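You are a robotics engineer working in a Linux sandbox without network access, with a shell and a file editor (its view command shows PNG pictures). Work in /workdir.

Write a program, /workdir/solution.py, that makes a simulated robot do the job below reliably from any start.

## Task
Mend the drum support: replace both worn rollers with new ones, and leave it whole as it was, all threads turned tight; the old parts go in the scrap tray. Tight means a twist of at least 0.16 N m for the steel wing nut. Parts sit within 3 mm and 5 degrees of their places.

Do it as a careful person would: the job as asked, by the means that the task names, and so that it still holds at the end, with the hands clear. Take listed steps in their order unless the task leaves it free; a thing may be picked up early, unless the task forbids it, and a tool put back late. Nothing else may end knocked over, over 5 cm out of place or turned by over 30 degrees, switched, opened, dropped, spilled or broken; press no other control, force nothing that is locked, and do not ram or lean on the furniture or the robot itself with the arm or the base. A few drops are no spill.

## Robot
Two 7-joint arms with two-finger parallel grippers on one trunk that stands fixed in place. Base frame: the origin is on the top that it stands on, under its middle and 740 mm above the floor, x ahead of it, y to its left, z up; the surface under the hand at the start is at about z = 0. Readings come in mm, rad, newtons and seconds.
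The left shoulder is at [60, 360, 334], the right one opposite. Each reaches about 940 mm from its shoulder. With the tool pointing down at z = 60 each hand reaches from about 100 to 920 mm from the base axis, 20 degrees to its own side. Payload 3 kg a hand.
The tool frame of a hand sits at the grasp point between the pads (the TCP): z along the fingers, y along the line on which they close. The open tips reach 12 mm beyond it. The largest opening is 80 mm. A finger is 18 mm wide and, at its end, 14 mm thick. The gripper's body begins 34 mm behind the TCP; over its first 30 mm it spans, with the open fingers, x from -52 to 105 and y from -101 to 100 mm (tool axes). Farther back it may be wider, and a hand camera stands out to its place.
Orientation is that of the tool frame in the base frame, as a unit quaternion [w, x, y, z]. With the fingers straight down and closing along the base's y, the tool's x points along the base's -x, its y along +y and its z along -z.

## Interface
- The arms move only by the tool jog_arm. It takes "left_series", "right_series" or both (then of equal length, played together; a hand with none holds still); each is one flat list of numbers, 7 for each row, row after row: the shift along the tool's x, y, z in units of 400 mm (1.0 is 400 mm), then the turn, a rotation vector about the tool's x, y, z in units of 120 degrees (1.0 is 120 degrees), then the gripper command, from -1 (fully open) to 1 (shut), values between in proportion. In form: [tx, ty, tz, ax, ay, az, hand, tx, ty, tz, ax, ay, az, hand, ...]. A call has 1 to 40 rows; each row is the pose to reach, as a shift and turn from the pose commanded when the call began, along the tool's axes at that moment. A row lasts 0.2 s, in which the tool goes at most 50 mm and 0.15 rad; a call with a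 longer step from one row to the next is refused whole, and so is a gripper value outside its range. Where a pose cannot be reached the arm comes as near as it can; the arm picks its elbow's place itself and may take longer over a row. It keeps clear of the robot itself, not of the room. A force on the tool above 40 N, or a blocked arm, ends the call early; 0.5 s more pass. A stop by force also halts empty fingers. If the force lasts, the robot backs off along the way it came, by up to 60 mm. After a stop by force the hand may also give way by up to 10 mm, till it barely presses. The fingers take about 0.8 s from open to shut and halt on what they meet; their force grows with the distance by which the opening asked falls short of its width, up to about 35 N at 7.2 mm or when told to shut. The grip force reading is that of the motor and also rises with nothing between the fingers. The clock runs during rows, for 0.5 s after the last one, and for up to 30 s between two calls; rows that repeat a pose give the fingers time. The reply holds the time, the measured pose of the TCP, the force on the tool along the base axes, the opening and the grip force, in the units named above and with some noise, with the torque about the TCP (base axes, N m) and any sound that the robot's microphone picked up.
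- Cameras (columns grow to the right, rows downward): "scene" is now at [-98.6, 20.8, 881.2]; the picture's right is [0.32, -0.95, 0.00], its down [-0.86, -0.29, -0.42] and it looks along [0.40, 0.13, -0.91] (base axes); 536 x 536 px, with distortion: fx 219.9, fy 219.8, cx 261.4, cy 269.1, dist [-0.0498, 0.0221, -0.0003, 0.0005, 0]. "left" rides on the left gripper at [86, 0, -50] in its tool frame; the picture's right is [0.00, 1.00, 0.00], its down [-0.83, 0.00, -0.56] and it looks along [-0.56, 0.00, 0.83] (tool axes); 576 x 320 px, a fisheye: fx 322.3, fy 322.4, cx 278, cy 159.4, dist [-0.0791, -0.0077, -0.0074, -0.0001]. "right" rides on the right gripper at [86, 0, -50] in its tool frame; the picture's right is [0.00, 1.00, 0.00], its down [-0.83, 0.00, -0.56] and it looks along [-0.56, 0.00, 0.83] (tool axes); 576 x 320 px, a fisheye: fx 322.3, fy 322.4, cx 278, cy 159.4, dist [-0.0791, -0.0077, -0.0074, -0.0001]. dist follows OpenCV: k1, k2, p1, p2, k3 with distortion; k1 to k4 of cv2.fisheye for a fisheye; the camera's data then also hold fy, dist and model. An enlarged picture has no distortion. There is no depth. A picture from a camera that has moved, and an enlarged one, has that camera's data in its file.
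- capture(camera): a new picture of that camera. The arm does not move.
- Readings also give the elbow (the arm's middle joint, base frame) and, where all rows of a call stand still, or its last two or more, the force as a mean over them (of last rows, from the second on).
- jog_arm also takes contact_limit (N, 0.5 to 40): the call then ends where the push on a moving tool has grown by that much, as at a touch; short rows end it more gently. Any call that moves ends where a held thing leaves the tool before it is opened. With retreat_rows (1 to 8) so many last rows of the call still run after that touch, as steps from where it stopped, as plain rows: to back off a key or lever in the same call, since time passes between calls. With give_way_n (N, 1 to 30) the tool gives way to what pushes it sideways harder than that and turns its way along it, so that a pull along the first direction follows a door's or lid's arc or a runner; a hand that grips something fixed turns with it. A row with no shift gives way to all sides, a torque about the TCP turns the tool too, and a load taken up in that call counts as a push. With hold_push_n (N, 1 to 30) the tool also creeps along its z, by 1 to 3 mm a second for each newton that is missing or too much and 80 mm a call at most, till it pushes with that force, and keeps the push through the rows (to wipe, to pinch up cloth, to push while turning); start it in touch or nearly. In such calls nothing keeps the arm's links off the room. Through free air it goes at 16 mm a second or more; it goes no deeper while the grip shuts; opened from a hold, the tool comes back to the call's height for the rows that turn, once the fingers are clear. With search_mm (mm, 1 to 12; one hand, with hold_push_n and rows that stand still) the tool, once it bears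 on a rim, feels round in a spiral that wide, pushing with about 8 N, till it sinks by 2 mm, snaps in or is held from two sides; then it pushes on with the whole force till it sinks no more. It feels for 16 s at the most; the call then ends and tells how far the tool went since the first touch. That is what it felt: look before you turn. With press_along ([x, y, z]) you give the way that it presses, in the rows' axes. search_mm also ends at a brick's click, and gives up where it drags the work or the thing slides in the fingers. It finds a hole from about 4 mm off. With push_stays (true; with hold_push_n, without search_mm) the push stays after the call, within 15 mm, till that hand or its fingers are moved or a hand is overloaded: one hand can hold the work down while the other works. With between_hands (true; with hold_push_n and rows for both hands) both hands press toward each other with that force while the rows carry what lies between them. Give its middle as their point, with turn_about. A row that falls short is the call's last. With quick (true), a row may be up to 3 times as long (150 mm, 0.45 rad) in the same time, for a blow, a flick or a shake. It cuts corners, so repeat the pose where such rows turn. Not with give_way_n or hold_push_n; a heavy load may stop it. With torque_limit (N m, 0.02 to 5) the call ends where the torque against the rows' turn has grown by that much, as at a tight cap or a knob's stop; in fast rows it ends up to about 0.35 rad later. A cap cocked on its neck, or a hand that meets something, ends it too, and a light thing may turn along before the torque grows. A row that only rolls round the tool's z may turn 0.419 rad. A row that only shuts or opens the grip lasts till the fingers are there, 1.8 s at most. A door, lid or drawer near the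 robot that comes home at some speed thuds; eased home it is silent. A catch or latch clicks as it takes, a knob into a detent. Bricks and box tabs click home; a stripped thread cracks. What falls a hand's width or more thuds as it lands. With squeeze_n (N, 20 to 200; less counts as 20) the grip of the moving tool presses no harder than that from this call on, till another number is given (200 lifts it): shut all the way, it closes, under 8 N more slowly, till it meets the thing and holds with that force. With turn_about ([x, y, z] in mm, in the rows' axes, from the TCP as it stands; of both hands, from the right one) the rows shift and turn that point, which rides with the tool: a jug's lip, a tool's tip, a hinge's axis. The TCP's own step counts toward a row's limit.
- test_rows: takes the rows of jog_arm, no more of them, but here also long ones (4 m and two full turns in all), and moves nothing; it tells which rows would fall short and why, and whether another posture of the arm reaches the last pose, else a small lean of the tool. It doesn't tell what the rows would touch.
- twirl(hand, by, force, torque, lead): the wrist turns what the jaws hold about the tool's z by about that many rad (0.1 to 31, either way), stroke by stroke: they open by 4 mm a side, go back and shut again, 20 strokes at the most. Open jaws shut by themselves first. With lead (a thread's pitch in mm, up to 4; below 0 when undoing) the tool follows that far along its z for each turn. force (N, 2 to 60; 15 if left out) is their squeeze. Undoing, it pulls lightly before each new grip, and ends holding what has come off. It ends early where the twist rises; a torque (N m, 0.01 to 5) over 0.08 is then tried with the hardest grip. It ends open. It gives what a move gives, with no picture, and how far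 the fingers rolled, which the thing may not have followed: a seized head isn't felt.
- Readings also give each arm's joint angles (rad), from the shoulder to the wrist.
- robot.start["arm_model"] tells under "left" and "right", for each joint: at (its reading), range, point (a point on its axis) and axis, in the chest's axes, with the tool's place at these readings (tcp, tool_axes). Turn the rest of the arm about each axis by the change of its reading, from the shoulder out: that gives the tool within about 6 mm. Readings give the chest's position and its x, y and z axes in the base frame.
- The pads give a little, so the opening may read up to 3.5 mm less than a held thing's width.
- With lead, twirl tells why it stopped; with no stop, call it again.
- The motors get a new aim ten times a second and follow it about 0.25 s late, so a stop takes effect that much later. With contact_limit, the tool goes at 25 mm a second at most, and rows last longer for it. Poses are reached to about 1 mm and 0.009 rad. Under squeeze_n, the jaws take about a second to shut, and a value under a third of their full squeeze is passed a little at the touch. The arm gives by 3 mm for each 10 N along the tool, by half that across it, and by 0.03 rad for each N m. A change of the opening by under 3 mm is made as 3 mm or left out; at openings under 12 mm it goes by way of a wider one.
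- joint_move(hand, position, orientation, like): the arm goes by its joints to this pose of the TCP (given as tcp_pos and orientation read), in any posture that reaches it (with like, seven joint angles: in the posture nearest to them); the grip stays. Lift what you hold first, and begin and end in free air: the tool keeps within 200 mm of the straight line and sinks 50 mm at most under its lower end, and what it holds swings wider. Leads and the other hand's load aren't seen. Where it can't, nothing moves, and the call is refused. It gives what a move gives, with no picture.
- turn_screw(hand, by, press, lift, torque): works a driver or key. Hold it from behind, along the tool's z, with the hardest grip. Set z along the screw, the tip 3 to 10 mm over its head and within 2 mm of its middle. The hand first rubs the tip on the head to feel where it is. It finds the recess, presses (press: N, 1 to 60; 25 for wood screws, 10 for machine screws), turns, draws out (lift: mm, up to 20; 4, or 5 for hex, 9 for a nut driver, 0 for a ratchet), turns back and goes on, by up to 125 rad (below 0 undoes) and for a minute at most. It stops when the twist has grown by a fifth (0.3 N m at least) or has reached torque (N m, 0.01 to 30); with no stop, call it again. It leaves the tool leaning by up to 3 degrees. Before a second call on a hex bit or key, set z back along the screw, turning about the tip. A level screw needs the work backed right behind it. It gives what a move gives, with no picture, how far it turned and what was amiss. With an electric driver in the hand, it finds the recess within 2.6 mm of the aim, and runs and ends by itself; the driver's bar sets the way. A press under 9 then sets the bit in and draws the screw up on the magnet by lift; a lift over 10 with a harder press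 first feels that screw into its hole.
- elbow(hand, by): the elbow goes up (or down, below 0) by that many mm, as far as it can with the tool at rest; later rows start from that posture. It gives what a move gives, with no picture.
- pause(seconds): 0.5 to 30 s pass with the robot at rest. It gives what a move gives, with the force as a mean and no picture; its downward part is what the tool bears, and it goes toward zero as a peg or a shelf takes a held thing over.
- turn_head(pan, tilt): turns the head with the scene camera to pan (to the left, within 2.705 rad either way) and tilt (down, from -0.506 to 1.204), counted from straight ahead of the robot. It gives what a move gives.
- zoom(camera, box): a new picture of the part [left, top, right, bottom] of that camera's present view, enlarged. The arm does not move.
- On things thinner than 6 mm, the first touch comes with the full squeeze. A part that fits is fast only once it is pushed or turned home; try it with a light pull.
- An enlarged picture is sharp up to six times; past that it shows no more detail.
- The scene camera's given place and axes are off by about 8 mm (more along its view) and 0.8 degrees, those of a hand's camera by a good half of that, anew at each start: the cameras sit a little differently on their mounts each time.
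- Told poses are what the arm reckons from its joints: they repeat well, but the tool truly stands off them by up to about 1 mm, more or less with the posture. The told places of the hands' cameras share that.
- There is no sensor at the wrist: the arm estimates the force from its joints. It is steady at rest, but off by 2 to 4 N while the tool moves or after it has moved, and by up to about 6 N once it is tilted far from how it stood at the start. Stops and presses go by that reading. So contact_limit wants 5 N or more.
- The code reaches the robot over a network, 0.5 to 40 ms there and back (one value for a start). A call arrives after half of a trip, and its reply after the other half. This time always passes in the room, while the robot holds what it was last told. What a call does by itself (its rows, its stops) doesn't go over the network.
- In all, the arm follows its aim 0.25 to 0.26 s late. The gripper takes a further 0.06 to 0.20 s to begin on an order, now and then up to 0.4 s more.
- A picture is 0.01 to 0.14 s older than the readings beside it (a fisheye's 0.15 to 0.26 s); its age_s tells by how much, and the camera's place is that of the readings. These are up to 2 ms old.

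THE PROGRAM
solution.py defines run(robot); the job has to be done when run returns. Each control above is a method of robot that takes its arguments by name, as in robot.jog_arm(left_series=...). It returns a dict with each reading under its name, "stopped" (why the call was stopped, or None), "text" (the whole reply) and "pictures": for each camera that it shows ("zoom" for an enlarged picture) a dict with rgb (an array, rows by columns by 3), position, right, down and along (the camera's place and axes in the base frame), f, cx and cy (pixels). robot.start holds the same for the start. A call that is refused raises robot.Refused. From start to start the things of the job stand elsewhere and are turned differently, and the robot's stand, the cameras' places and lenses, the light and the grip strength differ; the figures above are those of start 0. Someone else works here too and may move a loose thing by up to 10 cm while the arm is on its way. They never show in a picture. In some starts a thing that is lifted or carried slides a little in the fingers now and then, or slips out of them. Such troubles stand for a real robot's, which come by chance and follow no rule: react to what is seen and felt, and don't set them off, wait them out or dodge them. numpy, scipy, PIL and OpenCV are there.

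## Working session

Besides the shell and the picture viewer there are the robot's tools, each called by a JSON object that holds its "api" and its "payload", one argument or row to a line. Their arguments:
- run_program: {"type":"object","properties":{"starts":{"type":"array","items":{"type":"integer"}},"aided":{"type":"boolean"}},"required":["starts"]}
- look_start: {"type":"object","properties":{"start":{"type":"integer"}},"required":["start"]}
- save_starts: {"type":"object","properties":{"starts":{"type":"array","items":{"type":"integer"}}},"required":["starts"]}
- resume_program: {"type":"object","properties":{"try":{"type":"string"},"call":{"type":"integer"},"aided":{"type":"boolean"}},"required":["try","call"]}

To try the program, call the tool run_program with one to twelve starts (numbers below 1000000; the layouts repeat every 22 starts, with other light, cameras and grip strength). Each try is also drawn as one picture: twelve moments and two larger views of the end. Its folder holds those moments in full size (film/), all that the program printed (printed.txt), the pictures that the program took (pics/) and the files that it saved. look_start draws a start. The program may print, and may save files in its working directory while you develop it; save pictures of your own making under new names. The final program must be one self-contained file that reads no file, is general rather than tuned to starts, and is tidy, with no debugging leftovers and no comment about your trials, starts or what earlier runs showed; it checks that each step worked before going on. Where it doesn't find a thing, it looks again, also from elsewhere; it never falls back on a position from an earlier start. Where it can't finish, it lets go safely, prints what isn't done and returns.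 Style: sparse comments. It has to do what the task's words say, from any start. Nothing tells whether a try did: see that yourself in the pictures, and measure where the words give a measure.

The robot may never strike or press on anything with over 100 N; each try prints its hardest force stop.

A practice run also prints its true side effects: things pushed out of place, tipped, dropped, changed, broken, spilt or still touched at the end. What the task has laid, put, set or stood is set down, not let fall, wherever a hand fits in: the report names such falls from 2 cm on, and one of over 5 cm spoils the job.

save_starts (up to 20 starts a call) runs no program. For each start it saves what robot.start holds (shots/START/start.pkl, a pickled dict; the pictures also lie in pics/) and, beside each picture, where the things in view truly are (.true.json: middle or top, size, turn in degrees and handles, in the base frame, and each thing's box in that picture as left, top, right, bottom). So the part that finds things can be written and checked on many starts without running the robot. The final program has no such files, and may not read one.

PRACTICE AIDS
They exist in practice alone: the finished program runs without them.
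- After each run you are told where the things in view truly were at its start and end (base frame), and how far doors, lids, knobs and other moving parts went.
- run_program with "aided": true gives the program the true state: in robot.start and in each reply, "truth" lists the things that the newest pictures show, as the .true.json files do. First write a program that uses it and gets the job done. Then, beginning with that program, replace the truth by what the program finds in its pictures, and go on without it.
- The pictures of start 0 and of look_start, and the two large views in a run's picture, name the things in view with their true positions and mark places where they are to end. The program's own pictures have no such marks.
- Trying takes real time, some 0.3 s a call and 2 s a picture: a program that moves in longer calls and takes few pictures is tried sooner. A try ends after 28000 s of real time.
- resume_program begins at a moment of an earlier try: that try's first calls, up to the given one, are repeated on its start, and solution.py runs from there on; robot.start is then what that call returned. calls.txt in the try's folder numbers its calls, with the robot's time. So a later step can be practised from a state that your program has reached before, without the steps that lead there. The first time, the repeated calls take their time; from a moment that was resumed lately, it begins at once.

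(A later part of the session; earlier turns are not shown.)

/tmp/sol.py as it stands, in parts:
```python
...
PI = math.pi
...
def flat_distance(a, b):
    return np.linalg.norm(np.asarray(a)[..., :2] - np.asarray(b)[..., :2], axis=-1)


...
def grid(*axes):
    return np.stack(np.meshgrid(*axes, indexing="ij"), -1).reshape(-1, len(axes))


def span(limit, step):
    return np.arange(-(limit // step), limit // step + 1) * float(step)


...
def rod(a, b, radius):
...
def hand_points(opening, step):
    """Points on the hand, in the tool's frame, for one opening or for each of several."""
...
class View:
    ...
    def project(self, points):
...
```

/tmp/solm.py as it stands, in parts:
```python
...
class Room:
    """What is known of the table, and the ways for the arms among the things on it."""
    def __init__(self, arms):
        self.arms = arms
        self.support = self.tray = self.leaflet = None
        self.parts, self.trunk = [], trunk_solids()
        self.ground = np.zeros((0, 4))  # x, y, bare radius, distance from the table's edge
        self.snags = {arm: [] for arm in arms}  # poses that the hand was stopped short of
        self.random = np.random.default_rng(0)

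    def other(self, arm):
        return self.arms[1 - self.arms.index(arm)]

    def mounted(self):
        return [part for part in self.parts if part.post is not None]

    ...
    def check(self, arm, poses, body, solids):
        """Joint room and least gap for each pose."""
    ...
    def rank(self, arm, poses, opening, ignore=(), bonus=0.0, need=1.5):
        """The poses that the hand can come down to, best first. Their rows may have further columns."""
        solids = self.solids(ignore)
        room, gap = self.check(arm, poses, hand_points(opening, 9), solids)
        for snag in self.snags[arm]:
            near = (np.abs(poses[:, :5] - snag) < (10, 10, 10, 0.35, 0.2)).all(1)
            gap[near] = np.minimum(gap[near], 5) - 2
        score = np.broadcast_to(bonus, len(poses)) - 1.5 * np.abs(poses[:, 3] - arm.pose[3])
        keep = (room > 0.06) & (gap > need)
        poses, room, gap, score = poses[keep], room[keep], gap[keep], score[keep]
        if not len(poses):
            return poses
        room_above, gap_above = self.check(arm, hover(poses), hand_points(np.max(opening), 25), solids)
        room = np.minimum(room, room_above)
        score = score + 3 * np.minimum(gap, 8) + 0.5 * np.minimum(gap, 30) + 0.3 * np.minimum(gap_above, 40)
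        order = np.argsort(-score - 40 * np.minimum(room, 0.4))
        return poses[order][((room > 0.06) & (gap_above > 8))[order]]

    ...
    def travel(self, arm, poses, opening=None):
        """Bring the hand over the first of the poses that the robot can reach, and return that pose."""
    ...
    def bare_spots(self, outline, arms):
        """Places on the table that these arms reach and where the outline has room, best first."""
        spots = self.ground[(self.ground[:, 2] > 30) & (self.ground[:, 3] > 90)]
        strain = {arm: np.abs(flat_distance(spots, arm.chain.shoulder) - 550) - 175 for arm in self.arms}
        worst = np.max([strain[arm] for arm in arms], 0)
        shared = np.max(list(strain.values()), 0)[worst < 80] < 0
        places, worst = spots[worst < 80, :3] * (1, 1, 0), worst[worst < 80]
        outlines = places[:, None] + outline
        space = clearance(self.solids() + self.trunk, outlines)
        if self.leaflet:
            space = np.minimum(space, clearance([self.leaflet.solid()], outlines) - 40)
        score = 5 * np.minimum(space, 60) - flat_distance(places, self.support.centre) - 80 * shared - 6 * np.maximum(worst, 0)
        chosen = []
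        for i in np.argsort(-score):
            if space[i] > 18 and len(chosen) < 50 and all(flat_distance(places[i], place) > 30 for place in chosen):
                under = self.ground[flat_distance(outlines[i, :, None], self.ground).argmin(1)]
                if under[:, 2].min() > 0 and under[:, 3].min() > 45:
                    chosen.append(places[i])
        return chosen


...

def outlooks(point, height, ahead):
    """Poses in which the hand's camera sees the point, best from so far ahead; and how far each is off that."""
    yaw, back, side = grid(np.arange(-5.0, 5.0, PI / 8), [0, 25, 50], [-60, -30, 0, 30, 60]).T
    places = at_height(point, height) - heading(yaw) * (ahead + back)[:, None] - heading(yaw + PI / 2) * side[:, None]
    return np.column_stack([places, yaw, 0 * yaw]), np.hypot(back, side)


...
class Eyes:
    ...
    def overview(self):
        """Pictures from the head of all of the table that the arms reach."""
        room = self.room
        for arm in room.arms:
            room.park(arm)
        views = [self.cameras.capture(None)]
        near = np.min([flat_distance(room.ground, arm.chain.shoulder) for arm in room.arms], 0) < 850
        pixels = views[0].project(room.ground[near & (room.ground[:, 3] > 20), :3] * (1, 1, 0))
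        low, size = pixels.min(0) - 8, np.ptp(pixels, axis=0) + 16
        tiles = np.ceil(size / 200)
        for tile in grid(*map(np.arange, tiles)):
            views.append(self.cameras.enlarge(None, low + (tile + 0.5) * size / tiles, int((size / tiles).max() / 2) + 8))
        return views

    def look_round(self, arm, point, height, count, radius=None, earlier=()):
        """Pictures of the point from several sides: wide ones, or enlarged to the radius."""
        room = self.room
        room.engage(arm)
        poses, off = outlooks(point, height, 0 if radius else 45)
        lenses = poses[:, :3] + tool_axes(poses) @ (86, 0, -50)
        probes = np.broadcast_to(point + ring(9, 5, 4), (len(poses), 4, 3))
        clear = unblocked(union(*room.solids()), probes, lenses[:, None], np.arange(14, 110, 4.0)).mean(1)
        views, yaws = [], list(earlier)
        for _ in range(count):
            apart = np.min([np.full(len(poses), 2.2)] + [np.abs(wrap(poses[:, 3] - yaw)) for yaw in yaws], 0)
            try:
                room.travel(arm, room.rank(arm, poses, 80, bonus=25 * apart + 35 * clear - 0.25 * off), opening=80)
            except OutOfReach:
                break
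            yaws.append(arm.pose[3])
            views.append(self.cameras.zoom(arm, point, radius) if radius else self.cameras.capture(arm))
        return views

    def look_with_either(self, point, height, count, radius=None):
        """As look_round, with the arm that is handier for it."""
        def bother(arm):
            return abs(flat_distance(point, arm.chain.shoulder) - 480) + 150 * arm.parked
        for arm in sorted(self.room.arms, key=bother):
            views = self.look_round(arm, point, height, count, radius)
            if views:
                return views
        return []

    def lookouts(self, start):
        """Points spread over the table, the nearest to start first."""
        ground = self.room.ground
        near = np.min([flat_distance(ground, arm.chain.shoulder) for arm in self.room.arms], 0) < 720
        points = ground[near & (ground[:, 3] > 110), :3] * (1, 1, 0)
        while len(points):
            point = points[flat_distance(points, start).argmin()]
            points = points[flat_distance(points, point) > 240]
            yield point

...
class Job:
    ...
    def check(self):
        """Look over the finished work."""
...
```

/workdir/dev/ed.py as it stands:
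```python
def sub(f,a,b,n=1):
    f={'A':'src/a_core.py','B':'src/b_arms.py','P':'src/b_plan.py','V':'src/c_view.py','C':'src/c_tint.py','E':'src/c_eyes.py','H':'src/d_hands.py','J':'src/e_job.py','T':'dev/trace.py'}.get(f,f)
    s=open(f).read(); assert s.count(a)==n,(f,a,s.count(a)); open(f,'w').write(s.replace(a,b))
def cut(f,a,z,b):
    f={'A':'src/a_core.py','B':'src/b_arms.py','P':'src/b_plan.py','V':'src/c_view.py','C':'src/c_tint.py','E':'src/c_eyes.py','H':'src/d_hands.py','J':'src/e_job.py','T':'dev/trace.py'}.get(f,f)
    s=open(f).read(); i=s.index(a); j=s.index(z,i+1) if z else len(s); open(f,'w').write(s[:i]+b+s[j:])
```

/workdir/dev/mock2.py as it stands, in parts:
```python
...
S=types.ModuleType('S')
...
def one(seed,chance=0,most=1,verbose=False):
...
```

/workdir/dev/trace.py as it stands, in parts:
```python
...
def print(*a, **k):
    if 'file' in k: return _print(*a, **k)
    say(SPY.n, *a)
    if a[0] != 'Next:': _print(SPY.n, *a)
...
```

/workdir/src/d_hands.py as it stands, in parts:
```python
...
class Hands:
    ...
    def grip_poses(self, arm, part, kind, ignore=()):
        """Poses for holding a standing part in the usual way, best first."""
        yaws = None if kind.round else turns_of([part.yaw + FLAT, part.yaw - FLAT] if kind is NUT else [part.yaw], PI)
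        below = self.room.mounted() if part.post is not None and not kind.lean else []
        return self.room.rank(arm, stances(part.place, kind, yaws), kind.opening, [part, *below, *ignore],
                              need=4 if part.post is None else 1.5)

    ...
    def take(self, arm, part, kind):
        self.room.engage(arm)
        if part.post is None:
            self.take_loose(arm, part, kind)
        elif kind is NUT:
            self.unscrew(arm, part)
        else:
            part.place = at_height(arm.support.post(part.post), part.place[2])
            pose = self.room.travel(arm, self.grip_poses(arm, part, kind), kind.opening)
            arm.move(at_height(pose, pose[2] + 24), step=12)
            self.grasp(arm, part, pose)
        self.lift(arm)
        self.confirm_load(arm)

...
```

{"api": "resume_program", "payload": {
  "try": "044_start212",
  "call": 420,
  "aided": true
}}

```text
start 212: the program ran to its end; ended at 708 s after 487 calls; force stops 0; side effects: none; picture: runs/045_start212/film.png
truly, at the start (base frame, mm): new roller middle [173.0, 204.0, 15.0], turned -4.0 degrees; spacer sleeve middle [315.0, 360.0, 67.0], turned -90.0 degrees; new roller middle [405.0, -191.0, 15.0], turned 85.0 degrees; tie bar middle [315.0, 270.0, 86.0], turned -90.0 degrees; idler pulley middle [360.0, 270.0, 37.0], turned -90.0 degrees; steel wing nut middle [315.0, 360.0, 92.0], turned -90.0 degrees; steel wing nut middle [315.0, 180.0, 92.0], turned -90.0 degrees; pulley clip middle [360.0, 270.0, 52.0], turned -90.0 degrees; worn roller middle [315.0, 360.0, 43.0], turned -90.0 degrees; worn roller middle [315.0, 180.0, 43.0], turned -90.0 degrees; drum scrap top [437.0, 561.0, 4.0], turned -81.0 degrees; drum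 support leaflet middle [609.0, 195.0, 133.0], turned -97.0 degrees; scrap tray middle [437.0, 561.0, 18.0], turned -81.0 degrees
truly, at the end (base frame, mm): new roller middle [315.0, 180.0, 43.0], turned 109.0 degrees; spacer sleeve middle [232.0, 337.0, 9.0], turned -22.0 degrees; new roller middle [315.0, 361.0, 43.0], turned 32.0 degrees; spacer sleeve middle [104.0, 129.0, 9.0], turned -128.0 degrees; tie bar middle [280.0, -64.0, 10.0], turned -90.0 degrees; idler pulley middle [360.0, 270.0, 37.0], turned -90.0 degrees; steel wing nut middle [202.0, 95.0, 11.0], turned -45.0 degrees; steel wing nut middle [215.0, 272.0, 11.0], turned 172.0 degrees; pulley clip middle [360.0, 270.0, 52.0], turned -90.0 degrees; worn roller middle [444.0, 524.0, 19.0], turned -50.0 degrees; worn roller middle [434.0, 590.0, 19.0], turned 123.0 degrees; drum scrap top [437.0, 561.0, 4.0], turned -81.0 degrees; drum support leaflet middle [609.0, 195.0, 133.0], turned -97.0 degrees; scrap tray middle [437.0, 561.0, 18.0], turned -81.0 degrees
35.2, 0.63, 0.66] [1.05, 0.77, -0.01, 1.42, 0.26, 1.58, 0.33]
0 as is [-0.49, -0.49, 0.05, 2.13, 0.02, 1.5, -0.03] xOOOOOOOOOOO ....OOOOOOOO xOOxxxx...xx xO.......... ...xxxxOOOO.
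1 elbow [-0.49, -0.49, 0.05, 2.13, 0.02, 1.5, -0.03] xOOOOOOOOOOO ....OOOOOOOO xOOxxxx...xx xO.......... ...xxxxOOOO.
2 clock: 695.6 left_tcp_pos: [424.7, 528.1, 500.5] left_orientation: [0.0, -0.212, 0.977, -0.001] left_force: [1.9, -0.7, -2.1] left_wrist_torque: [-0.06, 0.27, -0.06] left_gripper_width: 65.5 left_grip [-0.43, -0.49, 0.0, 2.13, 0.0, 1.5, -0.0]
2 jm None None [-0.45, -0.49, 0.01, 2.13, 0.01, 1.5, -0.01] xOOOOOOOOOOO ....OOOOOOOO xOOxxxx...xx xO.......... ...xxxxOOOO.
3 clock: 697.0 left_tcp_pos: [398.2, 544.7, 499.7] left_orientation: [0.0, -0.247, 0.969, -0.001] left_force: [2.3, -1.5, -1.6] left_wrist_torque: [0.1, 0.17, -0.13] left_gripper_width: 65.5 left_grip_f [-0.5, -0.54, 0.0, 2.17, 0.0, 1.51, 0.0]
3 jm 0.5 385 [-0.48, -0.54, -0.02, 2.17, -0.01, 1.51, 0.01] xOOOOOOOOOOO ....OOOOOOOO xOOxxxx...xx xO.......... ...xxxxOOOO.
4 clock: 699.2 left_tcp_pos: [268.0, 684.1, 500.0] left_orientation: [0.001, -0.478, 0.878, 0.001] left_force: [2.0, -0.9, -1.2] left_wrist_torque: [0.09, 0.2, 0.0] left_gripper_width: 65.5 left_grip_fo [-1.0, -0.54, 0.0, 2.17, 0.0, 1.51, 0.0]
4 jm 1.0 385 [-1.0, -0.54, 0.0, 2.17, 0.0, 1.51, -0.0] xOOOOOOOOOOO ....xOOOOOOO OOOOOOOOOOOO xOO......... O..xxxxOOOO.
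5 clock: 701.1 left_tcp_pos: [124.5, 739.5, 499.3] left_orientation: [-0.001, -0.644, 0.765, -0.002] left_force: [2.8, -0.4, -2.7] left_wrist_torque: [0.19, 0.33, -0.15] left_gripper_width: 65.5 left_gr [-1.4, -0.54, 0.0, 2.17, 0.0, 1.51, 0.0]
5 jm 1.4 385 [-1.36, -0.54, -0.04, 2.17, -0.02, 1.52, 0.01] xOOOOOOOOOOO ....xOOOOOOO xOOOOOOOOOOO xOO......... O..xxxxOOOO.
6 clock: 704.4 left_tcp_pos: [443.1, 398.3, 499.8] left_orientation: [0.001, -0.049, 0.999, 0.002] left_force: [1.2, 0.3, -1.0] left_wrist_torque: [-0.06, 0.2, -0.04] left_gripper_width: 65.5 left_grip_ [-0.1, -0.54, 0.0, 2.17, 0.0, 1.51, 0.0]
6 jm 0.1 385 [-0.09, -0.54, -0.0, 2.17, -0.0, 1.51, 0.0] xOOOxxxx...x ....xOOOOOOO xOOxxxx...xx x........... ...xxxxxOOO.
7 clock: 706.9 left_tcp_pos: [394.3, 705.2, 499.6] left_orientation: [-0.001, -0.389, 0.921, 0.0] left_force: [1.2, -2.8, -2.5] left_wrist_torque: [0.22, 0.09, -0.01] left_gripper_width: 65.5 left_grip_ [-0.8, -0.25, 0.0, 1.91, 0.0, 1.48, 0.0]
7 jm 0.8 480 [-0.8, -0.25, 0.0, 1.91, 0.0, 1.48, -0.0] xOOOOOOOOOOO ....xOOOOOOO OOOOOOOOOOOO xO.......... O..xxxxOOOO.
```

```bash
cd /workdir && PYTHONPATH=dev python - <<'E'
from ed import *
sub('P','''    def mounted(self):
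''','''    def off_shoulders(self, points):
        return np.min([flat_distance(points, arm.chain.shoulder) for arm in self.arms], 0)

    def mounted(self):
''')
sub('E','''        near = np.min([flat_distance(room.ground, arm.chain.shoulder) for arm in room.arms], 0) < 850
        pixels = views[0].project(room.ground[near & (room.ground[:, 3] > 20), :3] * (1, 1, 0))
''','''        pixels = views[0].project(room.ground[(room.off_shoulders(room.ground) < 850) & (room.ground[:, 3] > 20), :3] * (1, 1, 0))
''')
sub('E','''        near = np.min([flat_distance(ground, arm.chain.shoulder) for arm in self.room.arms], 0) < 720
        points = ground[near & (ground[:, 3] > 110), :3] * (1, 1, 0)
''','''        points = ground[(self.room.off_shoulders(ground) < 720) & (ground[:, 3] > 110), :3] * (1, 1, 0)
''')
sub('P','''        spots = self.ground[(self.ground[:, 2] > 30) & (self.ground[:, 3] > 90)]
''','''        spots = self.ground[(self.ground[:, 2] > 30) & (self.ground[:, 3] > 90) & (self.off_shoulders(self.ground) > 260)]
''')
sub('P','''        solids = self.solids(ignore)
        room, gap = self.check(arm, poses, hand_points(opening, 9), solids)
''','''        shoulder = self.other(arm).chain.shoulder
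        solids = [*self.solids(ignore), rod(shoulder, shoulder, 115)]
        room, gap = self.check(arm, poses, hand_points(opening, 9), solids)
''')
sub('P','''# poses that the hand was stopped short of''','''# poses that the hand did not get to''')
sub('H','''            pose = self.room.travel(arm, self.grip_poses(arm, part, kind), kind.opening)
            place, yaw = part.place.copy(), part.yaw
''','''            poses = self.grip_poses(arm, part, kind)
            try:
                pose = self.room.travel(arm, poses, kind.opening)
            except OutOfReach:
                self.room.snags[arm].extend(poses[:24:2])
                raise
            place, yaw = part.place.copy(), part.yaw
''')
E
sed -n 60,200p dev/mock2.py
```

```text
            rv=Rot.from_matrix(a['R'].T@R).as_rotvec(); assert np.linalg.norm(p-a['p'])<=50 and (np.linalg.norm(rv)<=.15 or (abs(rv[2])<.419 and np.linalg.norm(rv[:2])<.02)),(p-a['p'],rv)
            a['yaw']+=S.wrap(math.atan2(R[1,1],R[0,1])-math.pi/2-a['yaw']); a['p'],a['R']=p,R; a['w']=max(w,a['hold'])
        q,ok=a['chain'].joints_for(np.array([[*a['p'],a['yaw'],math.asin(a['R'][2,0])]])); a['q']=q[0]
        return s.reply('' if ok[0] else 'out of reach')
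W=types.SimpleNamespace()
class Cams:
    def __init__(s,*a): s.first={None:None}; s.errors={}
    def capture(s,arm): return types.SimpleNamespace(arm=arm)
    def zoom(s,arm,*a): return types.SimpleNamespace(arm=arm)
S.Cameras=Cams; E=S.Eyes; H=S.Hands
def chart(s):
    r=s.room; r.ground,r.support,r.tray,r.leaflet=W.ground,W.su,W.tr,W.le; s.rollers=W.new; return []
E.chart=chart; E.align=lambda s,su:None
E.overview=lambda s:[s.room.park(a) for a in s.room.arms]
S.locate=lambda *a:(1,W.su.centre,W.su.yaw)
S.calibrate=lambda sights,su:(W.su,np.zeros(6),1)
types.SimpleNamespace
class V:
    def __init__(s,arm): s.arm=arm
    def corrected(s,e): return s
Cams.capture=lambda s,arm:V(arm); Cams.zoom=lambda s,arm,*a:V(arm)
S.match=lambda *a,**k:[(1,S.spin(W.su.yaw),None)]
E.spot_tray=E.is_bare=E.spot=lambda *a:True
E.held=lambda *a:None
S.fit_edges=lambda *a,**k:(0,1); S.tinted=lambda *a:1
def settle(part):
    """The nearest stable way of lying on the table."""
    k=part.kind; a=part.axes; tilt=math.degrees(math.acos(np.clip(a[2,2],-1,1)))
    if k is S.BAR: goal=0 if tilt<88 else 126
    elif k is S.NUT: goal=0 if tilt<50 else 90 if 80<tilt<100 else 127
    else: goal=0 if min(tilt,180-tilt)<45 else 90
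    if k is S.BAR: axes=S.spin(part.yaw)@S.rotation([math.radians(goal)*np.sign(a[2,1] or 1),0,0])
    else: axes=S.spin(math.atan2(a[1,2],a[0,2])+np.pi/2 if goal else part.yaw)@S.rotation([math.radians(goal),0,0])
    c=part.centre; part.axes=axes; part.place=c-axes@k.shape.middle; part.place[2]-=part.points()[:,2].min()
def examine(s,views,part,centre,*a):
    p=S.copy.copy(W.true.pop(part,part))
    if p.post is None and p.points()[:,2].min()<10: settle(p)
    return 2,p.axes,p.place
E.examine=examine
E.guesses=lambda s,views,part:[W.true.get(part,part).centre]
def close_on(s,arm,part,pose,width,play):
    W.robot.st[arm.name]['hold']=width if play==2.5 else arm.opening-10; part.done=False
    arm.move(S.at_height(arm.pose,pose[2])); arm.grip(0)
H.close_on=close_on
def lower(arm,z): arm.move(S.at_height(arm.pose,z)); return 0
H.lower=staticmethod(lower)
_tip=H.tip_back
def tip(s,arm,bar):
    r=_tip(s,arm,bar)
    if r: bar.stand(bar.centre*(1,1,0),bar.yaw)
    return r
H.tip_back=tip
_turn=H.turn_nut
H.turn_nut=lambda s,arm,yaw,**k:_turn(s,arm,yaw,**k) and arm.load.place[2]>S.NUT.seat
_play=S.Arm.play
def play(s,poses,openings,**k):
    poses=np.array(poses,float); part=s.load; rng=W.rng
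    if part and W.drops<W.most and not k and (poses[-1,2]>s.pose[2]+15 or np.linalg.norm(poses[-1,:2]-s.pose[:2])>60) and rng.random()<W.chance:
        W.drops+=1; n=rng.integers(len(poses))+1; _play(s,poses[:n],0); room=W.job.room; kind=part.kind
        for i in range(2000):
            p=S.Part(kind,s.tcp*(1,1,0)+np.r_[rng.normal(size=2)*rng.choice([15,50,110]),0],rng.uniform(-3.2,3.2) if kind is not S.BAR else s.pose[3]+rng.normal()*.4)
            p.axes=p.axes@S.rotation([math.radians(rng.choice([0,0,126] if kind is S.BAR else [0,90,127] if kind is S.NUT else [0,0,90])),0,0]); settle(p)
            g=W.ground[S.flat_distance(W.ground,p.centre).argmin()]
            if S.clearance(room.solids([part])+room.trunk,p.points())>0 and g[3]>30 and not room.tray.holds(p.centre): break
        W.true[part]=p; W.last=(kind.name,np.round(p.centre).tolist(),round(math.degrees(math.acos(p.axes[2,2]))))
        print('DROP',*W.last); W.robot.st[s.name]['hold']=0
        return _play(s,poses[n-1:n],0)
    return _play(s,poses,openings,**k)
S.Arm.play=play
def one(seed,chance=0,most=1,verbose=False):
    base,W.su,W.tr,W.le,W.new,W.ground,W.rng=world(seed); W.robot=Robot(base); W.drops=0; W.chance=chance; W.most=most; W.true={}; W.last=None
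    o=io.StringIO(); t=time.process_time(); res='OK'
    with contextlib.redirect_stdout(sys.stdout if verbose else o):
        W.job=job=S.Job(W.robot)
        try: job.work(); job.withdraw()
        except S.Trouble as e: res='FAIL '+str(e)
        except Exception: res='CRASH '+traceback.format_exc()[-600:]
    L=[l for l in o.getvalue().split('\n') if l.startswith(('Setback','While')) and 'slipped' not in l]
    return f"{seed} base {base} {res} calls {W.robot.calls} {time.process_time()-t:.0f}s {job.worker and job.worker.name} {W.last or ''} {dict(collections.Counter(L)) or ''}"
if __name__=='__main__':
    a,n=int(sys.argv[1]),int(sys.argv[2]); ch=float(sys.argv[3]) if len(sys.argv)>3 else 0
    if n==1: print(one(a,ch,verbose=True)); print(W.su.centre,W.su.yaw,W.tr.centre,W.tr.yaw,W.le.foot,W.le.yaw,W.new)
    else:
        import multiprocessing as mp, functools
        with mp.Pool(2) as P:
            for r in P.imap(functools.partial(one,chance=ch),range(a,a+n)): print(r,flush=True)
```

```bash
cd /workdir && PYTHONPATH=dev python - <<'E'
from ed import *
sub('P','''def outlooks(point, height, ahead):
    """Poses in which the hand's camera sees the point, best from so far ahead; and how far each is off that."""
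    yaw, back, side = grid(np.arange(-5.0, 5.0, PI / 8), [0, 25, 50], [-60, -30, 0, 30, 60]).T
''','''def outlooks(point, height, ahead, leeway):
    """Poses in which the hand's camera sees the point, best from so far ahead; and how far each is off that."""
    yaw, back, side = grid(np.arange(-5.0, 5.0, PI / 8), np.arange(0, leeway, 25), span(leeway, 30)).T
''')
sub('E','''count, radius=None, earlier=()):''','''count, radius=None, earlier=(), leeway=60):''')
sub('E','''outlooks(point, height, 0 if radius else 45)''','''outlooks(point, height, 0 if radius else 45, leeway)''')
sub('E','''        for arm in sorted(self.room.arms, key=bother):
            views = self.look_round(arm, point, height, count, radius)
            if views:
                return views
        return []
''','''        for leeway in (60, 120):
            for arm in sorted(self.room.arms, key=bother):
                views = self.look_round(arm, point, height, count, radius, leeway=leeway)
                if views:
                    return views
        return []
''')
E
python dev/mock2.py 1205 1 0.04 | tail -8; time python dev/mock2.py 0 22
```

```text
Next: fit the sleeve
Next: fit the sleeve
Next: fit the tie bar
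Next: fit the wing nut
Next: fit the wing nut
Next: check the work
1205 base 17 OK calls 462 16s left ('worn roller', [233.0, 489.0, 15.0], 0) 
[343. 180.   0.] -2.356194490192345 [652. 353.   0.] -2.6354471705114375 [450.76419562  59.23580438   0.        ] -2.356194490192345 [array([224., 232.,   0.]), array([238.,  18.,   0.])]
0 base 0 OK calls 436 19s left  
1 base 1 OK calls 436 13s left  
2 base 2 OK calls 435 18s left  
3 base 3 OK calls 436 12s left  
4 base 4 OK calls 436 17s left  
5 base 5 OK calls 439 13s left  
6 base 6 OK calls 437 12s left  
7 base 7 OK calls 436 11s left  
8 base 8 OK calls 436 18s left  
9 base 9 OK calls 436 20s left  
10 base 10 OK calls 435 15s left  
11 base 11 OK calls 436 19s left  
12 base 12 OK calls 451 11s right  
13 base 13 OK calls 436 12s left  
14 base 14 FAIL too much has gone wrong calls 155 10s right  {'Setback: the right arm finds no way to its next place': 14}
15 base 15 OK calls 434 17s left  
16 base 16 OK calls 436 16s left  
17 base 17 OK calls 437 13s left  
18 base 18 OK calls 436 18s left  
19 base 19 OK calls 436 13s left  
20 base 20 OK calls 436 19s left  
21 base 21 OK calls 441 12s right  
real	2m46.869s
user	5m10.203s
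sys	0m17.816s
```

```bash
cd /workdir && python dev/mock2.py 14 1 | head -12; cat > dev/p15.py <<'E'
import sys; sys.path.insert(0,'/workdir/dev')
from mock2 import *
_t=S.Room.travel
def t(s,arm,poses,opening=None):
    try: return _t(s,arm,poses,opening)
    except S.OutOfReach:
        import traceback; print([f.name for f in traceback.extract_stack()][-5:],len(poses),np.round(poses[:3],2).tolist(),arm.pose.round(2),s.other(arm).pose.round(2))
        if not s.__dict__.setdefault('n',[]): s.n.append(1)
        raise
S.Room.travel=t
r=one(int(sys.argv[1]),verbose=True)
E
python dev/p15.py 14 | head -20
```

```text
Next: take off the wing nut
Next: take off the wing nut
Next: take off the tie bar
Next: take off the sleeve
Setback: the right arm finds no way to its next place
Next: take off the sleeve
Setback: the right arm finds no way to its next place
Next: take off the sleeve
Setback: the right arm finds no way to its next place
Next: take off the sleeve
Setback: the right arm finds no way to its next place
Next: take off the sleeve
Next: take off the wing nut
Next: take off the wing nut
Next: take off the tie bar
Next: take off the sleeve
['one', 'work', 'remove', 'take', 't'] 0 [] [280.   -64.   135.     1.57   0.  ] [360.   624.   500.     0.72   0.  ]
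Setback: the right arm finds no way to its next place
Next: take off the sleeve
['one', 'work', 'remove', 'take', 't'] 0 [] [280.   -64.   135.     1.57   0.  ] [360.   624.   500.     0.72   0.  ]
Setback: the right arm finds no way to its next place
Next: take off the sleeve
['one', 'work', 'remove', 'take', 't'] 0 [] [280.   -64.   135.     1.57   0.  ] [360.   624.   500.     0.72   0.  ]
Setback: the right arm finds no way to its next place
Next: take off the sleeve
['one', 'work', 'remove', 'take', 't'] 0 [] [280.   -64.   135.     1.57   0.  ] [360.   624.   500.     0.72   0.  ]
Setback: the right arm finds no way to its next place
Next: take off the sleeve
['one', 'work', 'remove', 'take', 't'] 0 [] [280.   -64.   135.     1.57   0.  ] [360.   624.   500.     0.72   0.  ]
Setback: the right arm finds no way to its next place
Next: take off the sleeve
['one', 'work', 'remove', 'take', 't'] 0 [] [280.   -64.   135.     1.57   0.  ] [360.   624.   500.     0.72   0.  ]
```

```bash
cd /workdir; ls; wc -l src/*; cat build.sh; grep -n "shoulder" src/*.py
```

```text
__pycache__
build.sh
dev
dev_cam.py
mont.py
pics
runs
shots
solution.py
src
src_v1
src_v2
start0
tools_layouts.py
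   398 src/a_core.py
   200 src/b_arms.py
   236 src/b_plan.py
   360 src/c_eyes.py
   156 src/c_tint.py
   245 src/c_view.py
   368 src/d_hands.py
   178 src/e_job.py
  2141 total
#!/bin/bash
# build.sh [extra files...] : writes solution.py
cd /workdir; cat src/a_core.py src/b_arms.py src/b_plan.py src/c_view.py src/c_tint.py src/c_eyes.py src/d_hands.py src/e_job.py "$@" > solution.py; python -m py_compile solution.py && wc -l solution.py
src/b_arms.py:13:        self.shoulder = self.pivots[0]
src/b_arms.py:29:        return np.arctan2(points[..., 1] - self.shoulder[1], points[..., 0] - self.shoulder[0])
src/b_plan.py:23:    def off_shoulders(self, points):
src/b_plan.py:24:        return np.min([flat_distance(points, arm.chain.shoulder) for arm in self.arms], 0)
src/b_plan.py:57:        shoulder = self.other(arm).chain.shoulder
src/b_plan.py:58:        solids = [*self.solids(ignore), rod(shoulder, shoulder, 115)]
src/b_plan.py:140:        spots = self.ground[np.abs(flat_distance(self.ground, arm.chain.shoulder) - 385) < 25]
src/b_plan.py:141:        apart = np.minimum(flat_distance(spots, self.support.centre), flat_distance(spots, self.other(arm).chain.shoulder))
src/b_plan.py:153:        spots = self.ground[(self.ground[:, 2] > 30) & (self.ground[:, 3] > 90) & (self.off_shoulders(self.ground) > 260)]
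src/b_plan.py:154:        strain = {arm: np.abs(flat_distance(spots, arm.chain.shoulder) - 550) - 175 for arm in self.arms}
src/c_eyes.py:57:        pixels = views[0].project(room.ground[(room.off_shoulders(room.ground) < 850) & (room.ground[:, 3] > 20), :3] * (1, 1, 0))
src/c_eyes.py:86:            return abs(flat_distance(point, arm.chain.shoulder) - 480) + 150 * arm.parked
src/c_eyes.py:97:        points = ground[(self.room.off_shoulders(ground) < 720) & (ground[:, 3] > 110), :3] * (1, 1, 0)
src/e_job.py:19:        far, near = sorted(room.arms, key=lambda arm: -flat_distance(room.support.centre, arm.chain.shoulder))
src/e_job.py:39:        return 100 * turns + reaches - flat_distance(np.array(posts), arm.chain.shoulder).max() / 300
```

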